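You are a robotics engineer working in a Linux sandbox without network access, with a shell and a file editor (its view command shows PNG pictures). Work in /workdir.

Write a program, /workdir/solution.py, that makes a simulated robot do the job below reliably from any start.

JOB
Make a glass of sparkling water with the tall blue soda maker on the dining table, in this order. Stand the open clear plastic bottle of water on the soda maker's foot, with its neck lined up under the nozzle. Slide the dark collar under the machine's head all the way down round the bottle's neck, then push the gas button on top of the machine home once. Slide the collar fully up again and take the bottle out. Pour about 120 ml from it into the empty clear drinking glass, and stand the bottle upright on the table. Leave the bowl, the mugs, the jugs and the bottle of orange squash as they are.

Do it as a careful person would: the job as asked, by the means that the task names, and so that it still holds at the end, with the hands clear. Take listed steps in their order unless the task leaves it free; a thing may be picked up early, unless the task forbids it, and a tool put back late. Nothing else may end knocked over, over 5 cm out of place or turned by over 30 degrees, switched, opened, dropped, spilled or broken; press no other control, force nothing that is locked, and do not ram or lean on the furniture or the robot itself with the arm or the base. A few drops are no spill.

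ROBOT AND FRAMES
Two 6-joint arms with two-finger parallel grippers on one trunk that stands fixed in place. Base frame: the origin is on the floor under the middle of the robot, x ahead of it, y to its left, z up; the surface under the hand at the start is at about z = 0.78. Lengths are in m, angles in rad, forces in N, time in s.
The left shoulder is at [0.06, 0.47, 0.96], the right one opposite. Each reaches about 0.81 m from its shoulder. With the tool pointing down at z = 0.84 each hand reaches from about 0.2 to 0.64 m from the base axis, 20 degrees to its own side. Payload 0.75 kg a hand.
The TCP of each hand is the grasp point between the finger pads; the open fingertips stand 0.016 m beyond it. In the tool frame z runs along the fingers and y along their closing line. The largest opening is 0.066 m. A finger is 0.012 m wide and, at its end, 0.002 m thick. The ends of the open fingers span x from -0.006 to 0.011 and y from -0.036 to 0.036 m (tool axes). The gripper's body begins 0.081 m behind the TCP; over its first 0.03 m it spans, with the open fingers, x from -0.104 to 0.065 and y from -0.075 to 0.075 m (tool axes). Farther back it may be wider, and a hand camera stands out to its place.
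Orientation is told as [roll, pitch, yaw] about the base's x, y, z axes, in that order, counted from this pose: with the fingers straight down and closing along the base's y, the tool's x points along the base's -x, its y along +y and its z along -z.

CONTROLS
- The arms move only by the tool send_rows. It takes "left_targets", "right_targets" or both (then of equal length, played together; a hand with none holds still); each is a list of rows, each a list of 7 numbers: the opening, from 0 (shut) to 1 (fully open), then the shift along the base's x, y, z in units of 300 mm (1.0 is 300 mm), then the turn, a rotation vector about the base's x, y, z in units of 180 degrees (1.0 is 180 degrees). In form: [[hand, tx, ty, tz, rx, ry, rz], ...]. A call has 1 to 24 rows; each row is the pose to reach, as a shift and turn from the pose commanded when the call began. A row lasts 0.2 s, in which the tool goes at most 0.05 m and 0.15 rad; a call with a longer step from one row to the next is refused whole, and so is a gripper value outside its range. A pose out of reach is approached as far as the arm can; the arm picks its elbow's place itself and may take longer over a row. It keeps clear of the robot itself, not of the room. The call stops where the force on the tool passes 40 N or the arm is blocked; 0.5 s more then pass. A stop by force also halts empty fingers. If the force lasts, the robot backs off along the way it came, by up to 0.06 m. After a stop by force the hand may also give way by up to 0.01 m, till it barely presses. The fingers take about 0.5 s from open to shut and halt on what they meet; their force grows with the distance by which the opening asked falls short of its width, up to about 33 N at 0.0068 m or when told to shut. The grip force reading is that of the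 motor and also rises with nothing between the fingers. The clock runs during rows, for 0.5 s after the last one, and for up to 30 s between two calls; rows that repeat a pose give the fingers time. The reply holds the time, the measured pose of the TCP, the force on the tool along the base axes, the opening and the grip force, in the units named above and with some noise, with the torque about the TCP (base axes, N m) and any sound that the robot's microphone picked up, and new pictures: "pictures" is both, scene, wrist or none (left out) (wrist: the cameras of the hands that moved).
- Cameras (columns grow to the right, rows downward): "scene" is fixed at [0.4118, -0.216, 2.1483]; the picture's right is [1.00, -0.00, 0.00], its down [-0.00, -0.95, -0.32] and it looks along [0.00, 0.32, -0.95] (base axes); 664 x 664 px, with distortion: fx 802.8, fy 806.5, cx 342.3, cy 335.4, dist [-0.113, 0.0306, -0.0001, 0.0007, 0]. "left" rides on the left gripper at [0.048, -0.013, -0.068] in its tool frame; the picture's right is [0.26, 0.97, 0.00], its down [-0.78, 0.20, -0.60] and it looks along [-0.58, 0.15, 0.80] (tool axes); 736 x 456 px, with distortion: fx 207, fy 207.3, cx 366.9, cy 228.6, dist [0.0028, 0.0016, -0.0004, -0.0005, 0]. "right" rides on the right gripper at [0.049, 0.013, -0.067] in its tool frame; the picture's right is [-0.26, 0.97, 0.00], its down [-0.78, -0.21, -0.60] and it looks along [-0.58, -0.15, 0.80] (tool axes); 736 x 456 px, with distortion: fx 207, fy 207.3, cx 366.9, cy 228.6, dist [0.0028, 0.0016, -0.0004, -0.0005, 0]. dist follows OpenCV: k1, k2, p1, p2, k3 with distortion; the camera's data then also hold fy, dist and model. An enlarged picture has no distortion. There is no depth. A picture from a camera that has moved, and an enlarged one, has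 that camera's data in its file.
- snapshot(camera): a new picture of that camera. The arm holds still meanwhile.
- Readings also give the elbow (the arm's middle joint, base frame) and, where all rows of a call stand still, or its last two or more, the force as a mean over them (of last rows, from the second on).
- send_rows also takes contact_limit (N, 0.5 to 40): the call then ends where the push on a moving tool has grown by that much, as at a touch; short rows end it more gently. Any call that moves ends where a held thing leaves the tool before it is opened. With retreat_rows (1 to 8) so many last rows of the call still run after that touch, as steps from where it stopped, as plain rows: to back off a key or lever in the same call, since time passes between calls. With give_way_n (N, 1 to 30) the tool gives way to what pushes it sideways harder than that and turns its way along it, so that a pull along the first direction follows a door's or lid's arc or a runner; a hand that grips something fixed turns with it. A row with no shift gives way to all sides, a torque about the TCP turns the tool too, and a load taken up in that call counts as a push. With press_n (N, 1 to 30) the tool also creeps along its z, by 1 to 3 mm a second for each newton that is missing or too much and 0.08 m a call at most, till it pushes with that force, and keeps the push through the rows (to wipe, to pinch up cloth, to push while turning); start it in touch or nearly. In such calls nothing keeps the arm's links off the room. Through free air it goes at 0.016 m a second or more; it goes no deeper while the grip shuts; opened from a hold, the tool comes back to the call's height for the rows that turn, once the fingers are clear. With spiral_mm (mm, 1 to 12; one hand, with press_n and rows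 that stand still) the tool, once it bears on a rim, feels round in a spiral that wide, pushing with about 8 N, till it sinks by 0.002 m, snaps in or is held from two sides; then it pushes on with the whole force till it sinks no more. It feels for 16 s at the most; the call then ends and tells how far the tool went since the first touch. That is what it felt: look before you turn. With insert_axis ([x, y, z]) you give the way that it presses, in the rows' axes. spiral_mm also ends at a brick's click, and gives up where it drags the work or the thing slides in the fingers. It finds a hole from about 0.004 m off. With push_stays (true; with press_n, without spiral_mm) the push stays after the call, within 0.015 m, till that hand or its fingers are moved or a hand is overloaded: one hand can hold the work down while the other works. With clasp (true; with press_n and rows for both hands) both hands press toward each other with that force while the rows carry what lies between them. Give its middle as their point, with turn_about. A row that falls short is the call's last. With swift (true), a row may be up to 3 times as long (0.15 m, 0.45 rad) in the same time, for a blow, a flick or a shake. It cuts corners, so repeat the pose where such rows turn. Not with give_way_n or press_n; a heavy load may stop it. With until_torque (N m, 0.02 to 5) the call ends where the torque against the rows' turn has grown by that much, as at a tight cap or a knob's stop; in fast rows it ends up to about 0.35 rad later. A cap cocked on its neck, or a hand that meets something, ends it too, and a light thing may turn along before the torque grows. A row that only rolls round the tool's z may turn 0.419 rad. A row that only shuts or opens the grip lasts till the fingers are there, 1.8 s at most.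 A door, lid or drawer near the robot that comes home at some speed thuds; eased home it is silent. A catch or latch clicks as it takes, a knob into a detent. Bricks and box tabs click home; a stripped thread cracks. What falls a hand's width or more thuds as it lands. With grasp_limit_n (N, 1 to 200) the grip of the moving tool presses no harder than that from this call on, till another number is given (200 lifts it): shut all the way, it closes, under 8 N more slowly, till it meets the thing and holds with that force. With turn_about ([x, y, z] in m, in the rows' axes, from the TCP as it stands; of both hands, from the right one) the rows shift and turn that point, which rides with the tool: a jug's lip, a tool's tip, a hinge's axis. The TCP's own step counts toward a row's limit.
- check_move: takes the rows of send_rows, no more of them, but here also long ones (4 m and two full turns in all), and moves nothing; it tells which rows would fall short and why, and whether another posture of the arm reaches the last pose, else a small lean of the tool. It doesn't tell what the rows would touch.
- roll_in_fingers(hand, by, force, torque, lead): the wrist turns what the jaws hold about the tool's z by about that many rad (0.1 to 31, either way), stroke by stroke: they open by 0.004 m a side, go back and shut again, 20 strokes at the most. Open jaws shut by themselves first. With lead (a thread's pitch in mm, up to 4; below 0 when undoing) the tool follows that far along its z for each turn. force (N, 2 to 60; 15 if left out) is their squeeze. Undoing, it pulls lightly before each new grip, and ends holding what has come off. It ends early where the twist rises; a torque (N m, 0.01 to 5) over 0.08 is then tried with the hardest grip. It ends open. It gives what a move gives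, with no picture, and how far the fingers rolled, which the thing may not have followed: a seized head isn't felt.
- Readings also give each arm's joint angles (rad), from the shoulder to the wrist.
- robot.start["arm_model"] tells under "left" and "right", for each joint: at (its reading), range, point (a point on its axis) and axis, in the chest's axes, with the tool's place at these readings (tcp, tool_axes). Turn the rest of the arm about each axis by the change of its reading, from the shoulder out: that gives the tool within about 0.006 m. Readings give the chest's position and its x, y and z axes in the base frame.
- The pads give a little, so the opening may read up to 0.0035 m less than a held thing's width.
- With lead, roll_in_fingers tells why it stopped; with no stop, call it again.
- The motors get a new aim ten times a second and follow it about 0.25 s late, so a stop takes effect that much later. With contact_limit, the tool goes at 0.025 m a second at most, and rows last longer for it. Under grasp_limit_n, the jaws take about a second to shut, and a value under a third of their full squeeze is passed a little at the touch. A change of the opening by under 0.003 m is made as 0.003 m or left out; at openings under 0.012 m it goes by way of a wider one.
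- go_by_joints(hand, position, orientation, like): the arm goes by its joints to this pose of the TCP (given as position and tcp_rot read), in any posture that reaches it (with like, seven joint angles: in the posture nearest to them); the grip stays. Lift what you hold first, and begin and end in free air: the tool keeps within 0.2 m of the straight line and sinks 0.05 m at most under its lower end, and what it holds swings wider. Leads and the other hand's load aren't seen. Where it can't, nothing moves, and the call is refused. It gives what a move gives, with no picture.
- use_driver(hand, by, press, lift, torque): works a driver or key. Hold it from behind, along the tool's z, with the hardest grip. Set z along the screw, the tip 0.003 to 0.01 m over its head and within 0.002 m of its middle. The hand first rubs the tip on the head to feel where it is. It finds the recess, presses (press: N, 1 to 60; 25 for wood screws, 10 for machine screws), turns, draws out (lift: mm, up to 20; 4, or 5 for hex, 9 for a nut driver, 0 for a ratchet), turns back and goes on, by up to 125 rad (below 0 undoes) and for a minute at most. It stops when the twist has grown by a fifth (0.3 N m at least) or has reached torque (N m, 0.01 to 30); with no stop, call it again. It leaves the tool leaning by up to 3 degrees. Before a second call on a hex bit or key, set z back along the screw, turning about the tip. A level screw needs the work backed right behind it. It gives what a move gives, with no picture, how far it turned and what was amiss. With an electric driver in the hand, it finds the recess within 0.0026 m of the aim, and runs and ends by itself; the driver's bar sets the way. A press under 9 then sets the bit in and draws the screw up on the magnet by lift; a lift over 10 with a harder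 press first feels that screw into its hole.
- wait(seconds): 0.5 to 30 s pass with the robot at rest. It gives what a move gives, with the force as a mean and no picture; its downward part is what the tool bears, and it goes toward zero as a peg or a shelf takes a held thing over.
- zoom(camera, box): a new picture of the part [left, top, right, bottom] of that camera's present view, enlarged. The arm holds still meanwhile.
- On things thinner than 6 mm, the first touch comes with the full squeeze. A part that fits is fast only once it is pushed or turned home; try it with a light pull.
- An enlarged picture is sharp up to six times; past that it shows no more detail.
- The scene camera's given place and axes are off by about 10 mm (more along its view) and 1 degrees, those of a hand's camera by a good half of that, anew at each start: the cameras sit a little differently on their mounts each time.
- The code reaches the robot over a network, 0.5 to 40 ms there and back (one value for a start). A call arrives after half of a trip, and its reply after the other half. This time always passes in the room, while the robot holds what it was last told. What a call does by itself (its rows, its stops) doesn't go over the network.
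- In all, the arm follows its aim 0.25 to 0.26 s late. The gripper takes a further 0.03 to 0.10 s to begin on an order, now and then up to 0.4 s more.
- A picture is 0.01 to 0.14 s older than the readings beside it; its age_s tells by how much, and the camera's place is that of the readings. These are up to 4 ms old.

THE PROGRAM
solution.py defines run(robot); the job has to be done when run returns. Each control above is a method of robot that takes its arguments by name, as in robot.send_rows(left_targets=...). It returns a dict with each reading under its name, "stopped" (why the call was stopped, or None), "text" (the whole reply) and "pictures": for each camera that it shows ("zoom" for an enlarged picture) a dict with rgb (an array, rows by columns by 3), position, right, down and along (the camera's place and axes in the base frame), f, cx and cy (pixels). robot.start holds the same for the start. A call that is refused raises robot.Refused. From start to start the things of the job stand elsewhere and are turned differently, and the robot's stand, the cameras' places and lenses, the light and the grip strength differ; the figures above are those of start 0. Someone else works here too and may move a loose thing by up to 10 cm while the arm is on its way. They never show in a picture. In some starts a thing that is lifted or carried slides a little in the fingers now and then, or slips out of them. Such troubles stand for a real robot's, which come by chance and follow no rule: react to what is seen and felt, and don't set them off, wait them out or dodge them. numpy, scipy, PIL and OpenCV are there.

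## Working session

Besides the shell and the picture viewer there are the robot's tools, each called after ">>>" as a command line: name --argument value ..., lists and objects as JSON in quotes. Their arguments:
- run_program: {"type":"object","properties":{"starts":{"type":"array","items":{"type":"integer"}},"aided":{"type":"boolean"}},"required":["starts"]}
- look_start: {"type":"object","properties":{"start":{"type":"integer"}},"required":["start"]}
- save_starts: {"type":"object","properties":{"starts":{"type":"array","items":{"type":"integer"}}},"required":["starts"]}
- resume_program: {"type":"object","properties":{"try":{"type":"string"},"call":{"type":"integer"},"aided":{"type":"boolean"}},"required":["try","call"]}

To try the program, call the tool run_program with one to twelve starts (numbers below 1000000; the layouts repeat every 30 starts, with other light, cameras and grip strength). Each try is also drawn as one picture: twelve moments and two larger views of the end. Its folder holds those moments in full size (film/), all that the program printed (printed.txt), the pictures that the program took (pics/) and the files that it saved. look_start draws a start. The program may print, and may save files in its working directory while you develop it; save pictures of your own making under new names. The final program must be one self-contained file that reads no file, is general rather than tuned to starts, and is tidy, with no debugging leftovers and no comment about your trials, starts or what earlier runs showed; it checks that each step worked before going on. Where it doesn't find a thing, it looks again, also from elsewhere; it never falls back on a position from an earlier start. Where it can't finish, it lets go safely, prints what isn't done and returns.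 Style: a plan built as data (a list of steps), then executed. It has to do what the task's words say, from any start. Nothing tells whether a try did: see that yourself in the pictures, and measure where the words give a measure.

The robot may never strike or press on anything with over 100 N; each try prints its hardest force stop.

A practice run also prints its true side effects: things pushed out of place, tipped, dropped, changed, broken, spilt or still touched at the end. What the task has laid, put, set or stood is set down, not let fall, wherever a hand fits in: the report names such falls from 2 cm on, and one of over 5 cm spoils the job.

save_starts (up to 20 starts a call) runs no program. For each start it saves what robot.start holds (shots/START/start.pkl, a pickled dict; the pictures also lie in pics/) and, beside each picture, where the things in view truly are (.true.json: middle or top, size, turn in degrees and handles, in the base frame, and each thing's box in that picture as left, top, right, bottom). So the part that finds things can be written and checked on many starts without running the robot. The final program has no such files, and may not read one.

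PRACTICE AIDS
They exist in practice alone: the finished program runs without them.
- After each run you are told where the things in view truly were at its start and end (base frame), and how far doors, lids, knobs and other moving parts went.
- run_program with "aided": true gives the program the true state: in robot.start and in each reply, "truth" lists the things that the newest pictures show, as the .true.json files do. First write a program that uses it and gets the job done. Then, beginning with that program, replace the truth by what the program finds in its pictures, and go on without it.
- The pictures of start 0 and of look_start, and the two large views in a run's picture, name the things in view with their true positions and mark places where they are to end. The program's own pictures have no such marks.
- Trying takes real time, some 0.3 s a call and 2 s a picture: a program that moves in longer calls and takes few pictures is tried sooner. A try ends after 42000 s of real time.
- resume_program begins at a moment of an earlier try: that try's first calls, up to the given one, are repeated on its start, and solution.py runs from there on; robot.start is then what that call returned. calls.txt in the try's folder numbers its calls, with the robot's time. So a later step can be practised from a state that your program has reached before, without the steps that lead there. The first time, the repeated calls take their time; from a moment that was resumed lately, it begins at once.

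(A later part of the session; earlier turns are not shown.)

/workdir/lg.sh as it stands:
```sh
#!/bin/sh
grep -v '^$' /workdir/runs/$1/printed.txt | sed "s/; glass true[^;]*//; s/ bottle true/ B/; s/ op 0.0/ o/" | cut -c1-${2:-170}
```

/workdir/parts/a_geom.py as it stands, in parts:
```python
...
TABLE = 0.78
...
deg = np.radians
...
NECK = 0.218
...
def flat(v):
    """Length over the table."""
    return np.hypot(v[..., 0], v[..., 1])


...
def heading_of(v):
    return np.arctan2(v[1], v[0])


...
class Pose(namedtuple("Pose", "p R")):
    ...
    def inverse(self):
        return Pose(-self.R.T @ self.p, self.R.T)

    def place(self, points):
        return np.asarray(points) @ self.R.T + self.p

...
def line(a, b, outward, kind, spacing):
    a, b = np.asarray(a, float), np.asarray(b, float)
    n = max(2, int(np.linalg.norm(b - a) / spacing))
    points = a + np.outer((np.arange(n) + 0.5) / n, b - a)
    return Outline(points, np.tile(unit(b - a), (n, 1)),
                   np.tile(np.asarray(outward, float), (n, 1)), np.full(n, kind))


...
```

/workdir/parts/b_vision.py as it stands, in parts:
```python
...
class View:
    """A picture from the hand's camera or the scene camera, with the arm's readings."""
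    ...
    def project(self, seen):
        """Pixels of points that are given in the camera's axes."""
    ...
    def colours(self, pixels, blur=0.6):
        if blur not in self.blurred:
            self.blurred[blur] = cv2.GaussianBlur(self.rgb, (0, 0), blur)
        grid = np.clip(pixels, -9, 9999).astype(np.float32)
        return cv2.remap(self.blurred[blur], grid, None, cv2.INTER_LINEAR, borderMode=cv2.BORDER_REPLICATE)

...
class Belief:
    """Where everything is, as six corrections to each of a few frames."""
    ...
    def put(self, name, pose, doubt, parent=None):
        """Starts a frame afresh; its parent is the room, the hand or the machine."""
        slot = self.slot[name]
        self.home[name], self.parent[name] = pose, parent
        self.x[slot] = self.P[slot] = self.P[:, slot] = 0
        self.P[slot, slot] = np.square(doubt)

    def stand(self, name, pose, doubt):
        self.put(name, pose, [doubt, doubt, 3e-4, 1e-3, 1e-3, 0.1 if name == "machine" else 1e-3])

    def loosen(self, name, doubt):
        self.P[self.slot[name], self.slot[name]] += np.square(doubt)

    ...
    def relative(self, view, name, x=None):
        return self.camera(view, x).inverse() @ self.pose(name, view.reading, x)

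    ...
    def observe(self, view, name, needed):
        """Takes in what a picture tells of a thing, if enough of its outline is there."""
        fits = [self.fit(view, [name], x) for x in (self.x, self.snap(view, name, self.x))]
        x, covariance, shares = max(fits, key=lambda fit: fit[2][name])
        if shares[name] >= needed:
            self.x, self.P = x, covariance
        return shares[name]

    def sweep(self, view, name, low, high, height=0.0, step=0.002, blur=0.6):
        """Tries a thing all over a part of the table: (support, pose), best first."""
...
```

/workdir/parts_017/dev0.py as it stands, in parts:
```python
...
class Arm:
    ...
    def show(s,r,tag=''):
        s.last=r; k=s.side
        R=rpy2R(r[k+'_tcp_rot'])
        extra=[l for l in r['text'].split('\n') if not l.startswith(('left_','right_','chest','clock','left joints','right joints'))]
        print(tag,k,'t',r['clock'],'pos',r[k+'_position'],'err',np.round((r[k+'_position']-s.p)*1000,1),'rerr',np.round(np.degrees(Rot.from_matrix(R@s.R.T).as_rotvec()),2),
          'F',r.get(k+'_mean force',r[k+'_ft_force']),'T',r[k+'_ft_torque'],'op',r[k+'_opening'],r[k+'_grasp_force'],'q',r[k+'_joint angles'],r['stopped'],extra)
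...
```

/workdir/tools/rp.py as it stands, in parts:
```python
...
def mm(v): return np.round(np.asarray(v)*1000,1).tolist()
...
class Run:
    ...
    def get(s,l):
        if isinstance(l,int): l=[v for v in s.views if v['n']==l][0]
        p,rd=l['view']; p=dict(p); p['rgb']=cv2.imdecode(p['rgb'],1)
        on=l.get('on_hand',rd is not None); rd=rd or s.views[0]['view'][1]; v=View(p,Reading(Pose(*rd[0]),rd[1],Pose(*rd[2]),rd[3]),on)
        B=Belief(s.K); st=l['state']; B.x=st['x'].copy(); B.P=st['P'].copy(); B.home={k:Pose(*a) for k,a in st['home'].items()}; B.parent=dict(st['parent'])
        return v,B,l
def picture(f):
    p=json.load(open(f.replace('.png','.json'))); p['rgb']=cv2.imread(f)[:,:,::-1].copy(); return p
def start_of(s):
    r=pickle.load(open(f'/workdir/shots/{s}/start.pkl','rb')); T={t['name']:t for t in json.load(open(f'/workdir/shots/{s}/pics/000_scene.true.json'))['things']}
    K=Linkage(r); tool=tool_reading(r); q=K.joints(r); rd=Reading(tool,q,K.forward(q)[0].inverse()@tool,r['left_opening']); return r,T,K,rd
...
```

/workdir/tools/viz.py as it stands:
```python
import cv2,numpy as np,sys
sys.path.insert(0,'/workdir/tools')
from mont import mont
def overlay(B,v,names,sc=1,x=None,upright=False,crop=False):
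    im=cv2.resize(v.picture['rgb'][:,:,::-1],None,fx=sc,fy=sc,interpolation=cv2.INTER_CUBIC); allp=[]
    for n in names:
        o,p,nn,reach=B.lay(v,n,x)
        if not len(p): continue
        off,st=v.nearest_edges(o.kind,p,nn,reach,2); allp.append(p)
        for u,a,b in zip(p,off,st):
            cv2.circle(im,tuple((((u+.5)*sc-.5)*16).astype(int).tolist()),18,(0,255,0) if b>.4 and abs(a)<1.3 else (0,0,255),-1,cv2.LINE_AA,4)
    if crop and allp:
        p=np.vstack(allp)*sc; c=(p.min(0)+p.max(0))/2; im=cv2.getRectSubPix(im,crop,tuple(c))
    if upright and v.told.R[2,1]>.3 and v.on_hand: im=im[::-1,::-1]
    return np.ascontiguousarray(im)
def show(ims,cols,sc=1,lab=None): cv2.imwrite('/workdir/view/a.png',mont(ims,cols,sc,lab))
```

```bash
cd /workdir; cat > tools/t_sweep.py <<'E'
import sys; sys.path.insert(0,'/workdir/tools')
from rp import *
from multiprocessing import Pool
TN={'bottle':'soda bottle','glass':'juice glass'}
def job(s):
    r,T,K,rd=start_of(s); v=View(r['pictures']['scene'],rd,False); B=Belief(K)
    _,pose=B.sweep(v,'machine',(0.42,-0.3),(0.8,0.6),0.0,0.01,3)[0]; B.stand('machine',pose,.03); B.observe(v,'machine',.5)
    x,y,_=B.pose('machine').p; o=f'{s:2d}'
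    for name in TN:
        if TN[name] not in T: o+=' hidden'; continue
        tr=np.array(T[TN[name]]['centre']); f=B.sweep(v,name,(0.28,y-.5),(x+.06,y+.4),(name=='bottle')*NECK)
        k=[i for i,(a,p) in enumerate(f) if flat(p.p-tr)<.03]; false=max(a for a,p in f if flat(p.p-tr)>=.03)
        o+=f" | {name} rank {k[0] if k else -1:2d} {f[k[0]][0] if k else 0:.2f} false {false:.2f}"
    return o
if __name__=='__main__': print('\n'.join(Pool(2).map(job,range(40))))
E
time python3 tools/t_sweep.py
```

```text
 0 | bottle rank  0 0.90 false 0.54 | glass rank  2 0.43 false 0.53
 1 | bottle rank  0 0.86 false 0.55 | glass rank  2 0.42 false 0.59
 2 | bottle rank  0 0.76 false 0.68 | glass rank  0 0.44 false 0.27
 3 | bottle rank  0 0.84 false 0.63 | glass rank  1 0.35 false 0.39
 4 | bottle rank  0 0.83 false 0.66 | glass rank  2 0.30 false 0.34
 5 | bottle rank  0 0.83 false 0.65 | glass rank  1 0.29 false 0.29
 6 | bottle rank  0 0.59 false 0.50 | glass rank  2 0.28 false 0.45
 7 | bottle rank  0 0.85 false 0.70 | glass rank  2 0.25 false 0.48
 8 | bottle rank  0 0.87 false 0.65 | glass rank  0 0.26 false 0.22
 9 | bottle rank  0 0.88 false 0.74 | glass rank  0 0.32 false 0.29
10 | bottle rank  0 0.88 false 0.61 | glass rank  2 0.30 false 0.33
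11 | bottle rank  0 0.77 false 0.58 | glass rank  0 0.48 false 0.25
12 | bottle rank  0 0.87 false 0.48 | glass rank  0 0.40 false 0.28
13 | bottle rank  0 0.84 false 0.72 | glass rank  0 0.49 false 0.37
14 | bottle rank  0 0.79 false 0.64 | glass rank  0 0.43 false 0.31
15 | bottle rank  0 0.97 false 0.77 | glass rank  8 0.13 false 0.31
16 | bottle rank  0 0.91 false 0.51 | glass rank  0 0.22 false 0.19
17 | bottle rank  0 0.85 false 0.75 | glass rank  2 0.24 false 0.29
18 | bottle rank  0 0.89 false 0.64 | glass rank  2 0.35 false 0.57
19 | bottle rank  0 0.80 false 0.67 | glass rank  3 0.32 false 0.39
20 | bottle rank  0 0.76 false 0.62 | glass rank  0 0.26 false 0.24
21 | bottle rank  1 0.74 false 0.76 | glass rank  0 0.44 false 0.38
22 | bottle rank  0 0.61 false 0.55 | glass rank  0 0.52 false 0.33
23 | bottle rank  0 0.80 false 0.66 | glass rank 34 0.02 false 0.24
24 | bottle rank  0 0.93 false 0.54 | glass rank  2 0.22 false 0.26
25 | bottle rank  0 0.86 false 0.67 | glass rank  0 0.33 false 0.32
26 | bottle rank  0 0.86 false 0.61 | glass rank  5 0.24 false 0.29
27 | bottle rank  0 0.86 false 0.66 | glass rank  0 0.32 false 0.29
28 | bottle rank  0 0.87 false 0.68 | glass rank  2 0.31 false 0.36
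29 | bottle rank  0 0.93 false 0.77 | glass rank 12 0.15 false 0.23
30 | bottle rank  0 0.79 false 0.61 | glass rank  3 0.23 false 0.35
31 | bottle rank  0 0.82 false 0.61 | glass rank  6 0.20 false 0.28
32 | bottle rank  0 0.94 false 0.72 | glass rank  2 0.24 false 0.32
33 | bottle rank  0 0.87 false 0.73 | glass rank  9 0.21 false 0.36
34 | bottle rank  0 0.98 false 0.70 | glass rank  0 0.30 false 0.27
35 | bottle rank  0 0.88 false 0.60 | glass rank  1 0.27 false 0.28
36 | bottle rank  0 0.65 false 0.54 | glass rank  0 0.40 false 0.39
37 | bottle rank  0 0.85 false 0.77 | glass rank  9 0.15 false 0.36
38 | bottle rank  0 0.84 false 0.64 | glass rank  2 0.27 false 0.37
39 | bottle rank  0 0.97 false 0.70 | glass rank  0 0.33 false 0.27
real	0m34.841s
user	1m7.490s
sys	0m0.846s
```

View /workdir/start0/pics/000_scene.png

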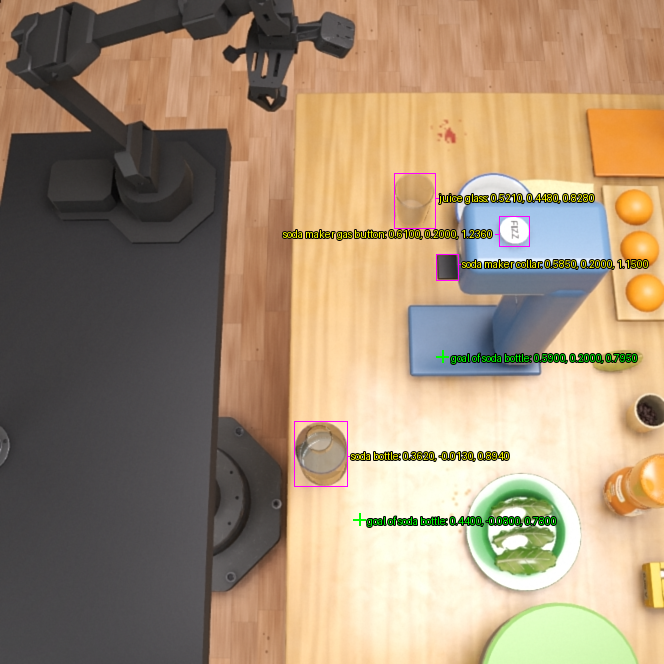

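```bash
cd /workdir; ./lg.sh 022_start2 215 | sed -n '274,322p'
```

```text
   270 look ('bottle',) -> 1.0 [0.89, 0.81] base [-134.5, -77.4, 24.7] held [-0.3, -0.3, -0.9] [-0.3, -0.0] lean [-0.4, -0.3] B [-136.0, -78.0, 137.0] tilt 1 err [0.7, 0.0, 1.7]; collar 0.0/-0.0027
271 t293 move<settle<shift<take_out [-138.8, -81.1, 243.0] F[12, -10, -16] pitch 0.0 roll 3.5 o35
Done: take the bottle out.
   272 locate ('glass',) -> 1.0 [0.97, 0.97, 0.0] held [-0.3, -0.3, -0.9] [-0.3, -0.0] lean [0.1, 0.1] B [-140.0, -81.0, 138.0] tilt 1 err [0.2, 0.2, 1.4]; collar 0.0/-0.0027
273 t296 move<carry<pour [-196.0, -30.6, 242.4] F[11, -10, -13] pitch 0.3 roll 3.3 o35
   274 look ('bottle',) -> 1.0 [0.97, 0.73] base [-197.1, -32.3, 24.1] held [0.1, -0.5, -0.6] [0.1, -0.6] lean [0.1, 0.7] B [-198.0, -28.0, 135.0] tilt 1 err [1.3, -3.0, 3.0]; collar 0.0/-0.0027
275 t298 move<carry<pour [-251.7, 24.0, 242.6] F[12, -10, -17] pitch 0.8 roll 2.4 o34
   276 look ('bottle',) -> 1.0 [0.88, 0.71] base [-253.9, 25.1, 21.8] held [2.1, -0.5, -5.7] [0.3, -1.8] lean [-0.6, 0.5] B [-255.0, 31.0, 129.0] tilt 2 err [0.0, -4.9, 6.8]; collar 0.0/-0.0027
277 t302 move<pour [-248.9, 24.0, 242.3] F[-1, 12, -1] pitch 2.1 roll 3.1 o337
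278 t305 tip_to<pour [-246.3, 68.3, 229.7] F[2, -6, -4] pitch 2.0 roll 28.3 o337
   279 look ('bottle',) -> 1.0 [0.87, 0.83] base [-242.4, -26.2, 34.3] held [2.9, -0.4, -6.3] [-0.4, -2.9] lean [-1.6, 25.7] B [-243.0, 32.0, 134.0] tilt 26 err [-2.3, -7.0, 2.1]; collar 0.0/-0.0027
280 t308 tip_to<pour [-246.2, 22.2, 246.7] F[-2, 11, -1] pitch 2.8 roll 5.1 o337
281 t312 move<pour [-250.2, 12.3, 244.9] F[10, -12, -16] pitch 3.1 roll 5.2 o337
Trying to pour 120 ml into the glass: the bottle has slid in the fingers.
282 t313 move<glide<recover [-252.2, 11.2, 246.1] F[11, -12, -14] pitch 3.0 roll 4.8 o337
283 t314 move<glide<recover [-235.8, 18.8, 248.8] F[-8, 10, 1] pitch 2.5 roll 4.8 o337
284 t315 move<settle<set_down<recover [-235.6, 18.1, 225.0] F[-1, -2, 7] pitch 2.6 roll 4.6 o337
   285 look ('bottle',) -> 1.0 [0.92, 0.72] base [-246.4, 15.2, 3.7] held [3.4, -0.7, -6.6] [-0.6, -3.2] lean [-0.1, 0.8] B [-249.0, 20.0, 114.0] tilt 1 err [2.5, -3.2, 3.7]; collar 0.0/-0.0027
286 t316 move<set_down<recover [-241.3, 14.0, 224.7] F[0, 3, 8] pitch 2.3 roll 4.4 o337
287 t317 move<push<set_down<recover [-241.5, 13.8, 224.5] F[-4, -1, 7] pitch 2.2 roll 4.3 o337
288 t318 push<set_down<recover [-240.6, 13.0, 224.4] F[0, 0, 11] pitch 1.3 roll 3.7 o337
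289 t319 set_grip<let_go<set_down<recover [-241.0, 12.6, 224.2] F[-1, -2, 3] pitch 1.1 roll 3.5 o337
290 t321 set_grip<let_go<set_down<recover [-240.1, 13.7, 224.3] F[3, 1, 2] pitch 1.1 roll 3.9 o66
291 t322 move<glide<let_go<set_down<recover [-253.8, 26.3, 226.2] F[8, -10, -12] pitch 0.4 roll 3.4 o66
292 t323 move<glide<let_go<set_down<recover [-267.3, 41.7, 223.2] F[11, -7, -13] pitch 1.0 roll 4.0 o66
293 t324 move<glide<let_go<set_down<recover [-286.7, 53.5, 222.7] F[12, -6, -11] pitch 1.1 roll 3.5 o66
   294 look ('bottle',) -> 1.0 [0.85, 0.79] base [-253.4, 17.7, 0.4] B [-250.0, 18.0, 114.0] tilt 0 err [-3.3, -0.4, 0.4]; collar 0.0/-0.0027
295 t325 move<let_go<set_down<recover [-297.9, 64.2, 219.1] F[9, -11, -13] pitch 1.5 roll 3.4 o66
296 t327 swing<rise<recover [-274.1, 42.1, 334.1] F[4, -3, -10] pitch 5.2 roll 6.4 o66
297 t328 swing<rise<recover [-221.2, 115.0, 334.4] F[3, -2, -8] pitch 5.4 roll 6.4 o66
   298 look () -> 1.0 [0.86] B [-250.0, 18.0, 114.0] tilt 0 err [-3.2, -1.0, 0.4]; collar 0.0/-0.0027
   299 locate ('bottle',) -> 1.0 [0.54, 0.25, 0.16] base [-272.8, 20.7, 0.4] B [-250.0, 18.0, 114.0] tilt 0 err [-22.7, 2.7, 0.4]; collar 0.0/-0.0027
300 t329 swing<rise<go<reach_neck<pick_up<pour [-223.6, 111.4, 334.5] F[6, -3, -9] pitch 5.3 roll 5.9 o66
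301 t330 swing<rise<go<reach_neck<pick_up<pour [-283.0, 34.2, 335.5] F[3, -3, -9] pitch 5.2 roll 5.7 o66
302 t332 move<go<reach_neck<pick_up<pour [-309.1, 52.4, 216.0] F[-1, -2, 11] pitch 0.5 roll 2.4 o66
303 t333 move<settle<reach_neck<pick_up<pour [-307.2, 55.6, 217.8] F[4, -7, -3] pitch -0.2 roll 1.8 o66
   304 locate ('bottle',) -> 1.0 [0.46, 0.52, 0.52] base [-272.8, 20.5, 0.4] B [-250.0, 18.0, 114.0] tilt 0 err [-22.8, 2.5, 0.4]; collar 0.0/-0.0027
   305 look ('bottle',) -> 1.0 [0.87, 0.44] base [-272.8, 22.1, 0.5] B [-250.0, 18.0, 114.0] tilt 0 err [-22.7, 4.1, 0.5]; collar 0.0/-0.0026
306 t335 move<settle<reach_neck<pick_up<pour [-305.4, 57.6, 217.6] F[3, 0, -19] pitch 0.3 roll 2.0 o66
307 t336 move<settle<reach_neck<pick_up<pour [-307.2, 55.9, 219.0] F[1, -5, -14] pitch 0.0 roll 2.0 o66
   308 locate ('bottle',) -> 1.0 [0.45, 0.54, 0.54] base [-272.9, 22.1, 0.5] B [-250.0, 18.0, 114.0] tilt 0 err [-22.8, 4.1, 0.5]; collar 0.0/-0.0026
   309 look ('bottle',) -> 1.0 [0.88, 0.4] base [-273.1, 22.4, 0.6] B [-250.0, 18.0, 114.0] tilt 0 err [-23.0, 4.3, 0.6]; collar 0.0/-0.0026
310 t337 move<glide<reach_neck<pick_up<pour [-289.1, 39.6, 220.9] F[-8, 6, 6] pitch -0.4 roll 1.9 o66
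311 t338 move<glide<reach_neck<pick_up<pour [-272.3, 23.3, 218.5] F[-9, 6, 2] pitch 0.4 roll 2.3 o66
   312 look ('bottle',) -> 0.0 [0.91, 0.18] base [-272.5, 22.7, 0.6] B [-250.0, 18.0, 114.0] tilt 0 err [-22.4, 4.7, 0.6]; collar 0.0/-0.0026
Trying to pour 120 ml into the glass: the bottle is not where it was seen.
313 t340 move<recover [-304.2, 57.0, 218.6] F[11, -7, -8] pitch -0.1 roll 2.3 o66
314 t342 swing<rise<recover [-283.1, 35.2, 334.5] F[5, -3, -10] pitch 5.0 roll 6.0 o66
315 t343 swing<rise<recover [-221.3, 115.9, 334.7] F[5, -3, -10] pitch 5.3 roll 6.4 o66
```

```bash
cd /workdir; cat tools/t_g.py tools/t_wall.py; cat > tools/t_raw.py <<'E'
import sys; sys.path.insert(0,'/workdir/tools')
from rp import *
R=Run(sys.argv[1]); cols=int(sys.argv[2]); sc=float(sys.argv[3]); box=list(map(int,sys.argv[4].split(','))); ims=[];lab=[]
for n in sys.argv[5:]:
    v,B,l=R.get(int(n)); im=v.picture['rgb'][box[1]:box[3],box[0]:box[2],::-1]
    ims.append(cv2.resize(im,None,fx=sc,fy=sc,interpolation=cv2.INTER_CUBIC)); lab.append(n)
show(ims,cols,1,lab)
E
python3 tools/t_raw.py 022_start7 3 0.9 0,0,736,456 268 269 272 274 276 344 2>/dev/null || python3 tools/t_raw.py 022_start7 3 0.9 0,0,736,456 269 272 274 276 328 336; ./lg.sh 022_start7 100 | sed -n 331,345p
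```

```text
from rp import *
R=Run(sys.argv[1]); ims=[]; lab=[]
for n in map(int,sys.argv[2:]):
    v,B,l=R.get(n); rel=B.relative(v,'glass'); sc=2.6*207/v.picture['f']
    c=v.project(rel.place([0,0,.05])); c[0]=np.clip(c[0],0,v.size[0]-450/sc)
    raw=cv2.resize(v.picture['rgb'][:,:,::-1],None,fx=sc,fy=sc,interpolation=cv2.INTER_CUBIC); im=overlay(B,v,['glass'],sc)
    for i in (raw,im): ims.append(cv2.getRectSubPix(i,(900,560),tuple(c*sc))); lab.append(n)
    print(n,'eye',mm(rel.inverse().p),v.picture['f'],v.size)
show(ims,2,1,lab)
from rp import *
R=Run(sys.argv[1]); ims=[]; lab=[]
for n in map(int,sys.argv[2:]):
    v,B,l=R.get(n); rel=B.relative(v,'glass'); eye=rel.inverse().p
    hs=np.arange(-.005,.096,.0005); an=heading_of(eye)+np.pi+deg(np.arange(-100,101,2.))
    r=np.interp(hs,[0,.095],[.0263,.0328]); pts=np.stack([r[:,None]*np.cos(an),r[:,None]*np.sin(an),hs[:,None]+0*an],-1)
    im=v.colours(v.project(rel.place(pts)))[::-1,:,::-1].clip(0,255).astype(np.uint8).copy()
    im=cv2.resize(im,None,fx=2,fy=2)
    for h in np.arange(0,.1,.01): y=int((hs[-1]-h)/.0005*2); cv2.line(im,(0,y),(6,y),(0,0,255))
    ims.append(im); lab.append(n)
show(ims,8,1,lab)
335 t395 wait<draught<fill<pour [-242.5, 236.5, 159.3] F[-3, 2, -21] pitch 0.8 roll 64.7 o348
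   336 look ('bottle',) -> 1.0 [0.0, 0.75] base [-168.6, 58.6, 60.0] held [-1.2, -0.9, -1.6] [-0.8, 
337 t398 tip_to<draught<fill<pour [-245.3, 241.1, 150.6] F[0, -6, -21] pitch 0.2 roll 84.6 o348
338 t399 tip_to<draught<fill<pour [-245.3, 242.3, 150.8] F[1, -7, 6] pitch -0.0 roll 88.5 o348
339 t400 draught<fill<pour [-245.7, 242.8, 150.2] F[4, -3, 1] pitch -0.0 roll 89.9 o348
340 t402 draught<fill<pour [-245.8, 243.3, 150.2] F[0, -4, 3] pitch -0.1 roll 90.5 o348
341 t404 wait<draught<fill<pour [-246.0, 243.5, 150.2] F[-1, -3, 4] pitch -0.1 roll 90.5 o348
342 t407 tip_to<draught<fill<pour [-242.2, 232.4, 159.0] F[0, 4, -20] pitch 1.0 roll 64.6 o348
343 t408 wait<draught<fill<pour [-242.1, 232.2, 159.1] F[0, 3, -18] pitch 1.1 roll 64.7 o348
   344 look ('bottle',) -> 1.0 [0.0, 0.71] base [-169.3, 54.1, 59.1] held [-1.1, -0.7, -1.7] [-0.9, 
345 t412 tip_to<pour [-203.9, 146.2, 242.5] F[-3, 11, -1] pitch 1.1 roll 4.7 o348
346 t417 move<pour [-200.0, 138.2, 247.4] F[8, -8, -4] pitch 0.4 roll 2.1 o348
Done: pour 120 ml into the glass.
347 t418 move<settle<carry<stand_bottle [-197.6, 135.0, 245.6] F[-10, 6, -3] pitch 0.8 roll 1.3 o348
348 t419 move<settle<carry<stand_bottle [-196.0, 138.4, 241.7] F[-1, -2, 8] pitch 1.2 roll 1.8 o348
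```

View /workdir/view/a.png

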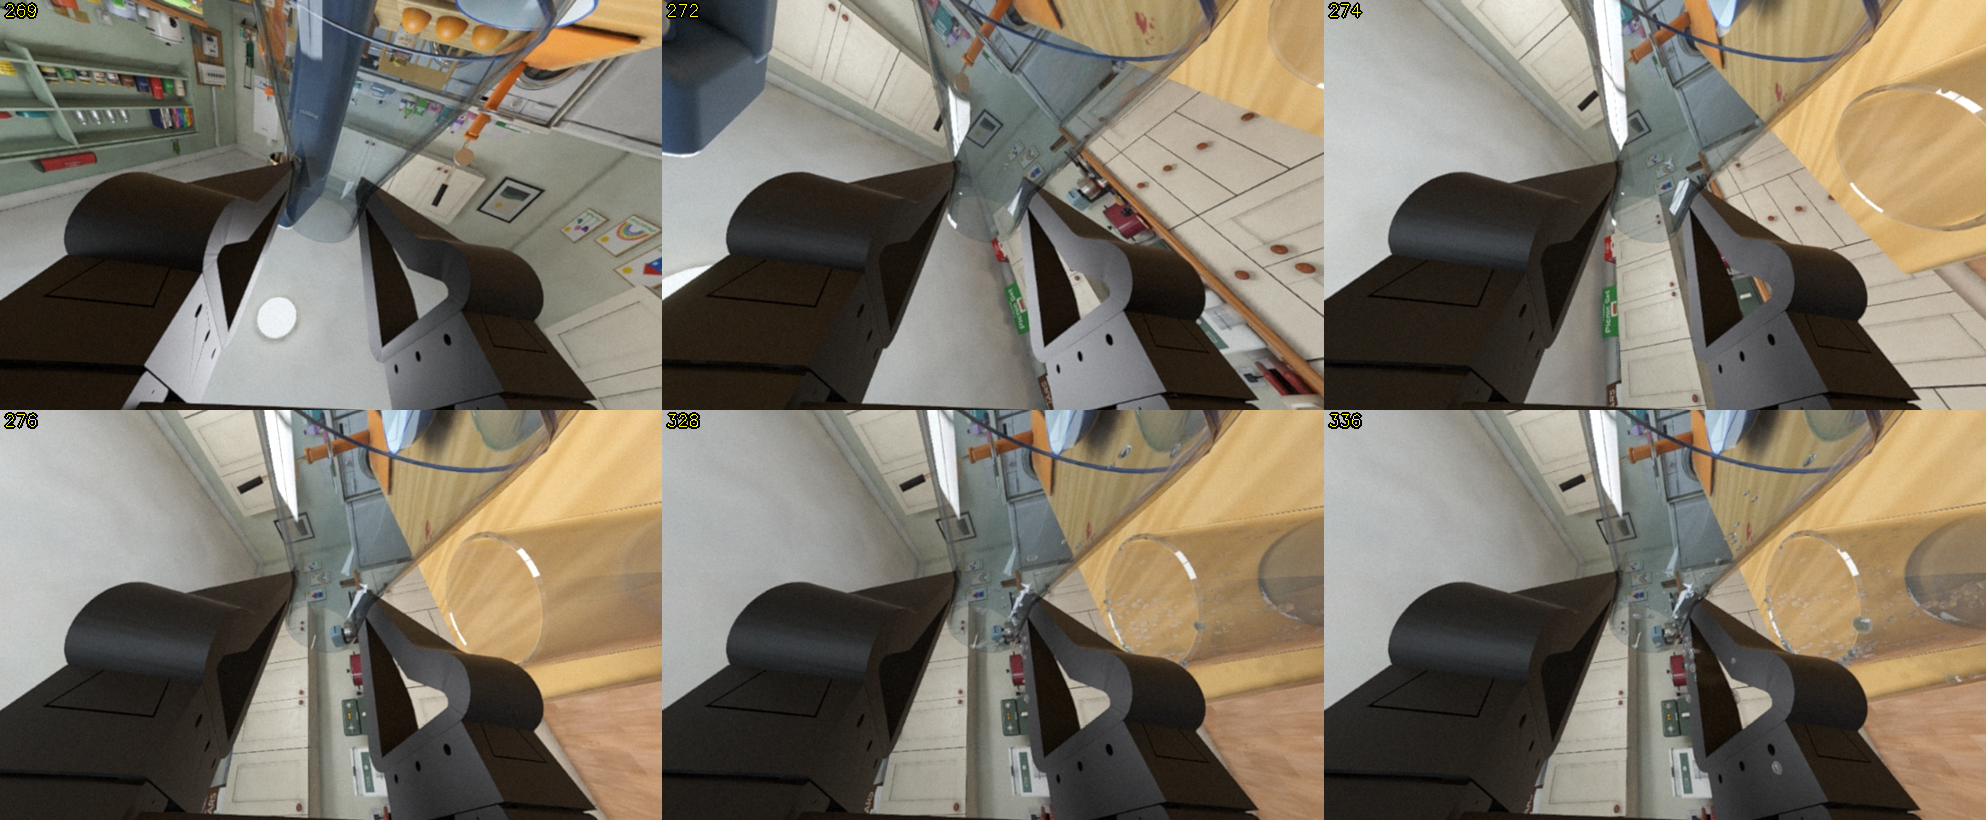

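```bash
cd /workdir; python3 tools/t_raw.py 022_start7 3 2.3 466,80,736,320 276 310 319 328 336 344
```

```text
(no output)
```

View /workdir/view/a.png

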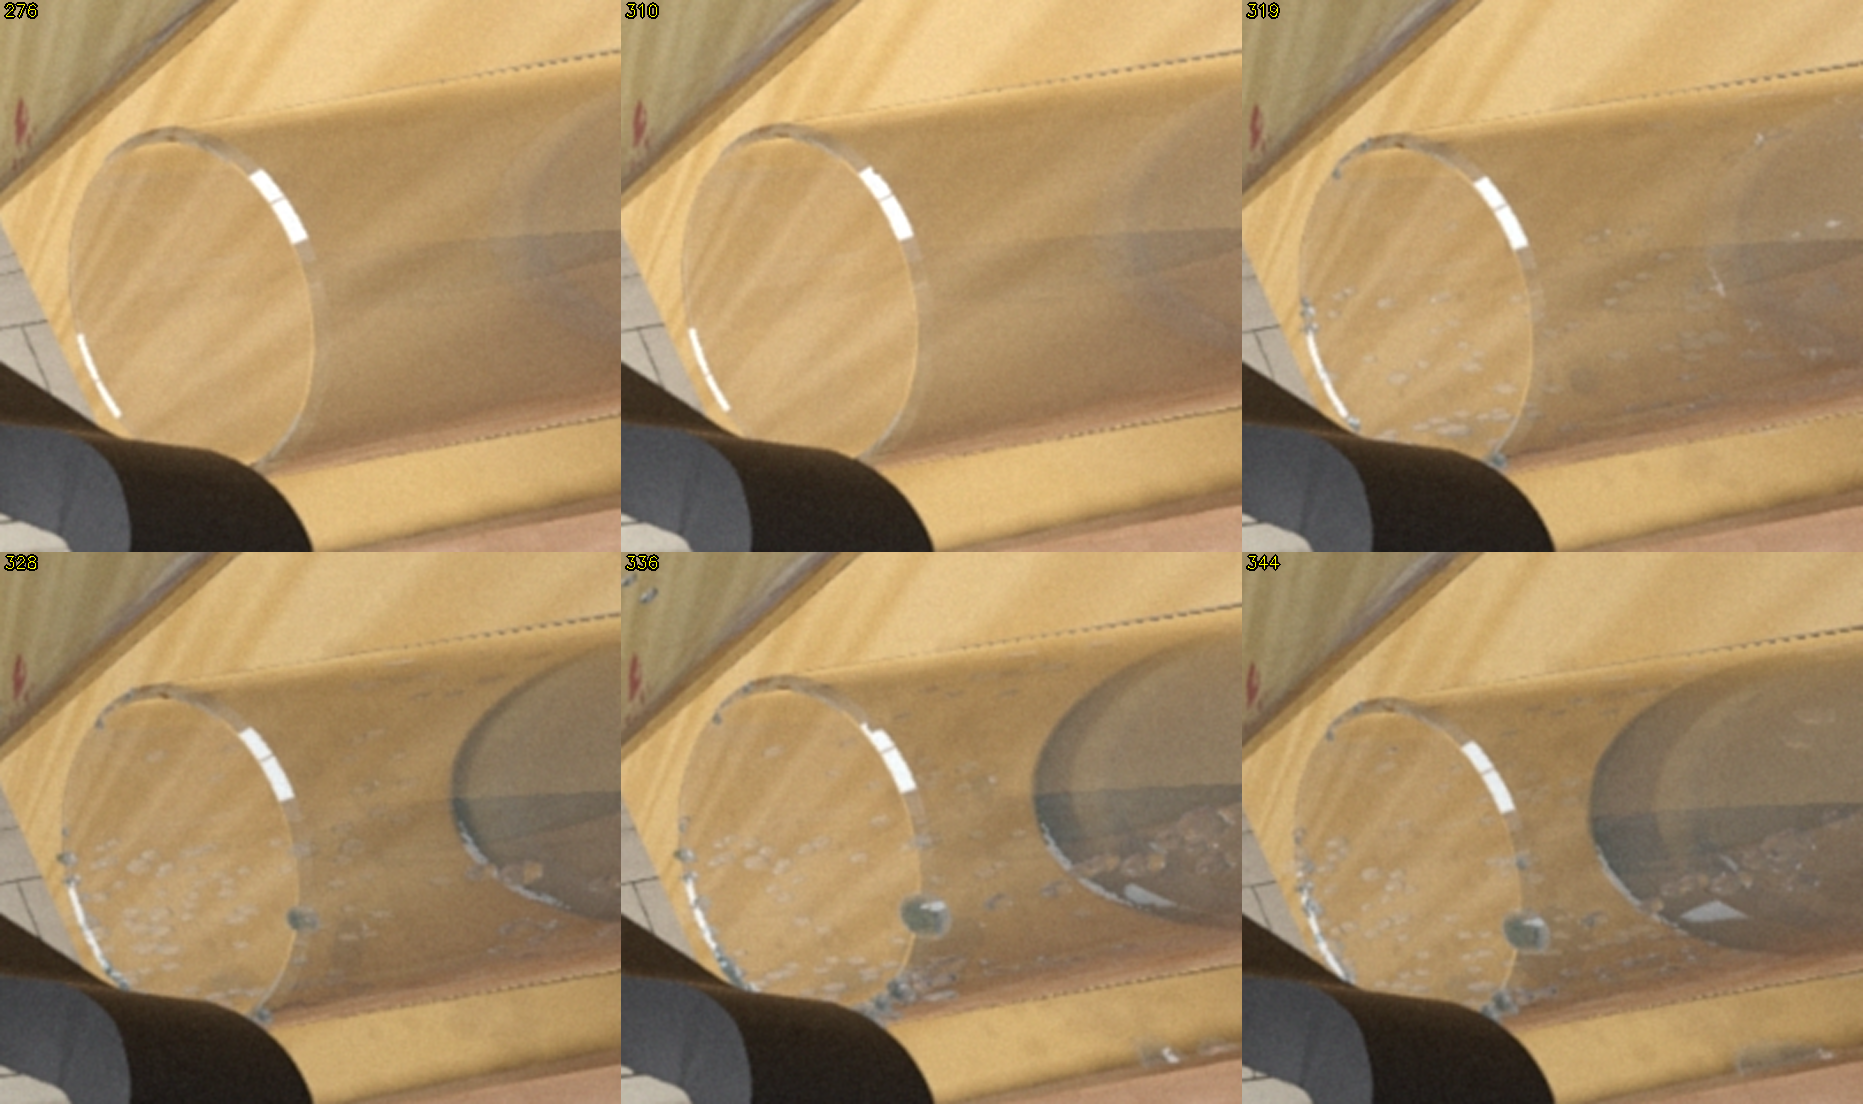

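```bash
cd /workdir; cat > tools/t_gf.py <<'E'
import sys; sys.path.insert(0,'/workdir/tools')
from rp import *
ims=[];lab=[]
for a in sys.argv[2:]:
    run,n=a.split(':'); R=Run(run); v,B,l=R.get(int(n)); rel0=B.relative(v,'glass').inverse().p
    B.loosen('glass',[.008,.008,.004,0,0,0]); s=B.observe(v,'glass',0); rel=B.relative(v,'glass')
    print(a,round(s,2),'eye before',mm(rel0),'after',mm(rel.inverse().p))
    sc=2.3*207/v.picture['f']; im=overlay(B,v,['glass'],sc); c=v.project(rel.place([0,0,.06])); c[0]=np.clip(c[0],0,v.size[0]-310/sc)
    ims.append(cv2.getRectSubPix(im,(620,500),tuple(c*sc))); lab.append(f'{a} {s:.2f}')
show(ims,int(sys.argv[1]),1,lab)
E
python3 tools/t_gf.py 3 022_start7:274 022_start7:276 022_start7:344 017_start0:358 017_start0:361 017_start0:444
```

```text
022_start7:274 0.91 eye before [-35.7, -117.2, 172.9] after [-45.7, -110.7, 177.1]
022_start7:276 0.82 eye before [-41.3, -100.6, 149.7] after [-50.5, -96.3, 157.6]
022_start7:344 0.35 eye before [-42.3, -101.9, 148.5] after [-54.7, -99.2, 161.4]
017_start0:358 0.44 eye before [-82.8, -91.1, 167.5] after [-84.3, -100.6, 170.5]
017_start0:361 0.56 eye before [-81.6, -70.7, 139.5] after [-73.8, -77.8, 144.8]
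017_start0:444 0.2 eye before [-80.3, -70.3, 141.5] after [-82.3, -80.8, 135.0]
```

View /workdir/view/a.png

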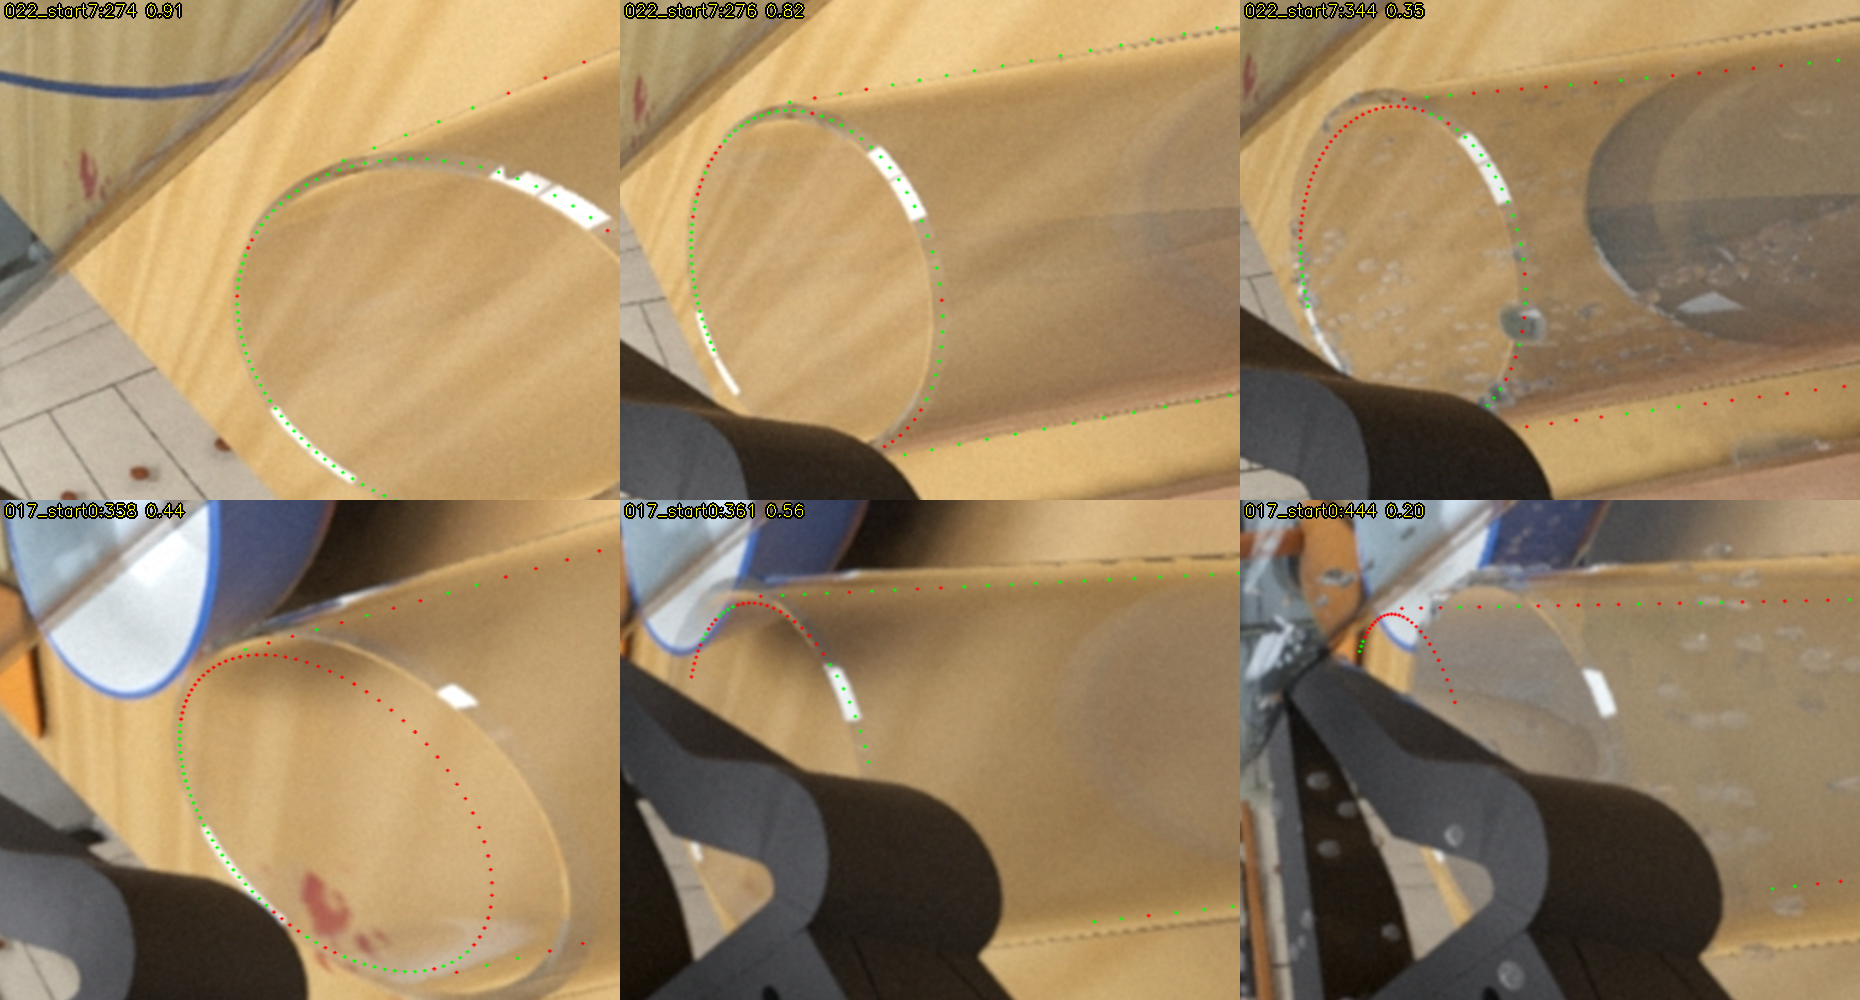

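```bash
cd /workdir; cat > tools/t_gs.py <<'E'
import sys; sys.path.insert(0,'/workdir/tools')
from rp import *
def sight(B,v,span):
    p=B.pose('glass').p
    f=[e for dz in np.arange(-span,span+1e-6,.002) for e in B.sweep(v,'glass',p[:2]-span,p[:2]+span,p[2]-TABLE+dz,.001,1.5)]
    f.sort(key=lambda e:-e[0]); other=[e[0] for e in f if abs(e[1].p[2]-f[0][1].p[2])>.005]
    B.put('glass',f[0][1],[.002]*3+[1e-3]*3)
    return f[0][0],other[0] if other else 0
def wall(B,v):
    rel=B.relative(v,'glass'); eye=rel.inverse().p
    hs=np.arange(-.005,.096,.0005); an=heading_of(eye)+np.pi+deg(np.arange(-90,91,2.))
    r=np.interp(hs,[0,.095],[.0263,.0328]); pts=np.stack([r[:,None]*np.cos(an),r[:,None]*np.sin(an),hs[:,None]+0*an],-1)
    im=v.colours(v.project(rel.place(pts)))[::-1,:,::-1].clip(0,255).astype(np.uint8).copy()
    im=cv2.resize(im,None,fx=2,fy=2)
    for h in np.arange(0,.1,.01): y=int((hs[-1]-h)/.0005*2); cv2.line(im,(0,y),(6,y),(0,0,255))
    return im
if __name__=='__main__':
  ims=[];lab=[];ws=[]
  for a in sys.argv[2:]:
    run,ns=a.split(':'); R=Run(run); B=None
    for i,n in enumerate(ns.split(',')):
        v,B0,l=R.get(int(n)); B=B or B0; t=time.time()
        B.loosen('joints',.004); sup=sight(B,v,.018 if i==0 else .006) if i<2 else (0,0)
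        s=B.observe(v,'glass',0.4); rel=B.relative(v,'glass')
        print(run,n,np.round(sup,2),round(s,2),'eye',mm(rel.inverse().p),'glass',mm(B.pose('glass').p),f'{time.time()-t:.1f}s')
        sc=1.7*207/v.picture['f']; im=overlay(B,v,['glass'],sc); c=v.project(rel.place([0,0,.06])); c[0]=np.clip(c[0],0,v.size[0]-230/sc)
        ims.append(np.hstack([cv2.getRectSubPix(im,(460,404),tuple(c*sc)),wall(B,v)])); lab.append(f'{run} {n} {s:.2f}')
  show(ims,int(sys.argv[1]),1,lab)
E
python3 tools/t_gs.py 3 022_start7:274,276,319,328,336,344 017_start0:358,361,444; ./lg.sh 017_start0 60 | tail -n +350 | grep -c look; python3 - <<'E'
import sys; sys.path.insert(0,'/workdir/tools')
from rp import *
for r in ('017_start0','017_start17','017_start7'):
    print(r,[(l['n'],l['view'][0]['f']) for l in Run(r).views if l['n']>345][:60])
E
```

```text
022_start7 274 [0.73 0.36] 0.9 eye [-46.8, -110.2, 177.7] glass [352.6, 451.8, 772.9] 0.3s
022_start7 276 [0.55 0.13] 0.79 eye [-52.6, -96.6, 160.4] glass [352.4, 454.7, 766.9] 0.2s
022_start7 319 [0 0] 0.71 eye [-54.3, -96.9, 160.2] glass [352.4, 454.8, 766.9] 0.1s
022_start7 328 [0 0] 0.73 eye [-53.6, -96.5, 159.5] glass [352.4, 454.8, 766.9] 0.1s
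022_start7 336 [0 0] 0.78 eye [-53.7, -94.3, 159.4] glass [352.4, 454.8, 766.9] 0.1s
022_start7 344 [0 0] 0.75 eye [-53.7, -98.3, 159.3] glass [352.4, 454.8, 766.9] 0.1s
017_start0 358 [0.25 0.21] 0.45 eye [-83.0, -101.8, 171.1] glass [533.8, 474.8, 776.1] 0.3s
017_start0 361 [0.6  0.32] 0.51 eye [-75.3, -79.0, 145.5] glass [530.3, 470.1, 775.0] 0.1s
017_start0 444 [0 0] 0.34 eye [-74.0, -78.6, 147.6] glass [530.3, 470.1, 775.0] 0.1s
14
017_start0 [(347, 207.0), (349, 207.0), (351, 207.0), (352, 2593.0), (355, 207.0), (356, 2593.0), (358, 207.0), (359, 2593.0), (361, 207.0), (362, 2593.0), (363, 231.4), (366, 207.0), (369, 207.0), (372, 207.0), (375, 207.0), (378, 207.0), (381, 207.0), (384, 207.0), (387, 207.0), (390, 207.0), (393, 207.0), (396, 207.0), (399, 207.0), (402, 207.0), (405, 207.0), (408, 207.0), (411, 207.0), (414, 207.0), (417, 207.0), (420, 207.0), (423, 207.0), (426, 207.0), (429, 207.0), (432, 207.0), (435, 207.0), (438, 207.0), (441, 207.0), (444, 207.0), (445, 228.6), (450, 207.0), (452, 207.0), (454, 207.0), (456, 207.0), (458, 207.0), (467, 207.0), (470, 2121.6), (471, 6004.5), (474, 207.0), (475, 690.5)]
017_start17 []
017_start7 []
```

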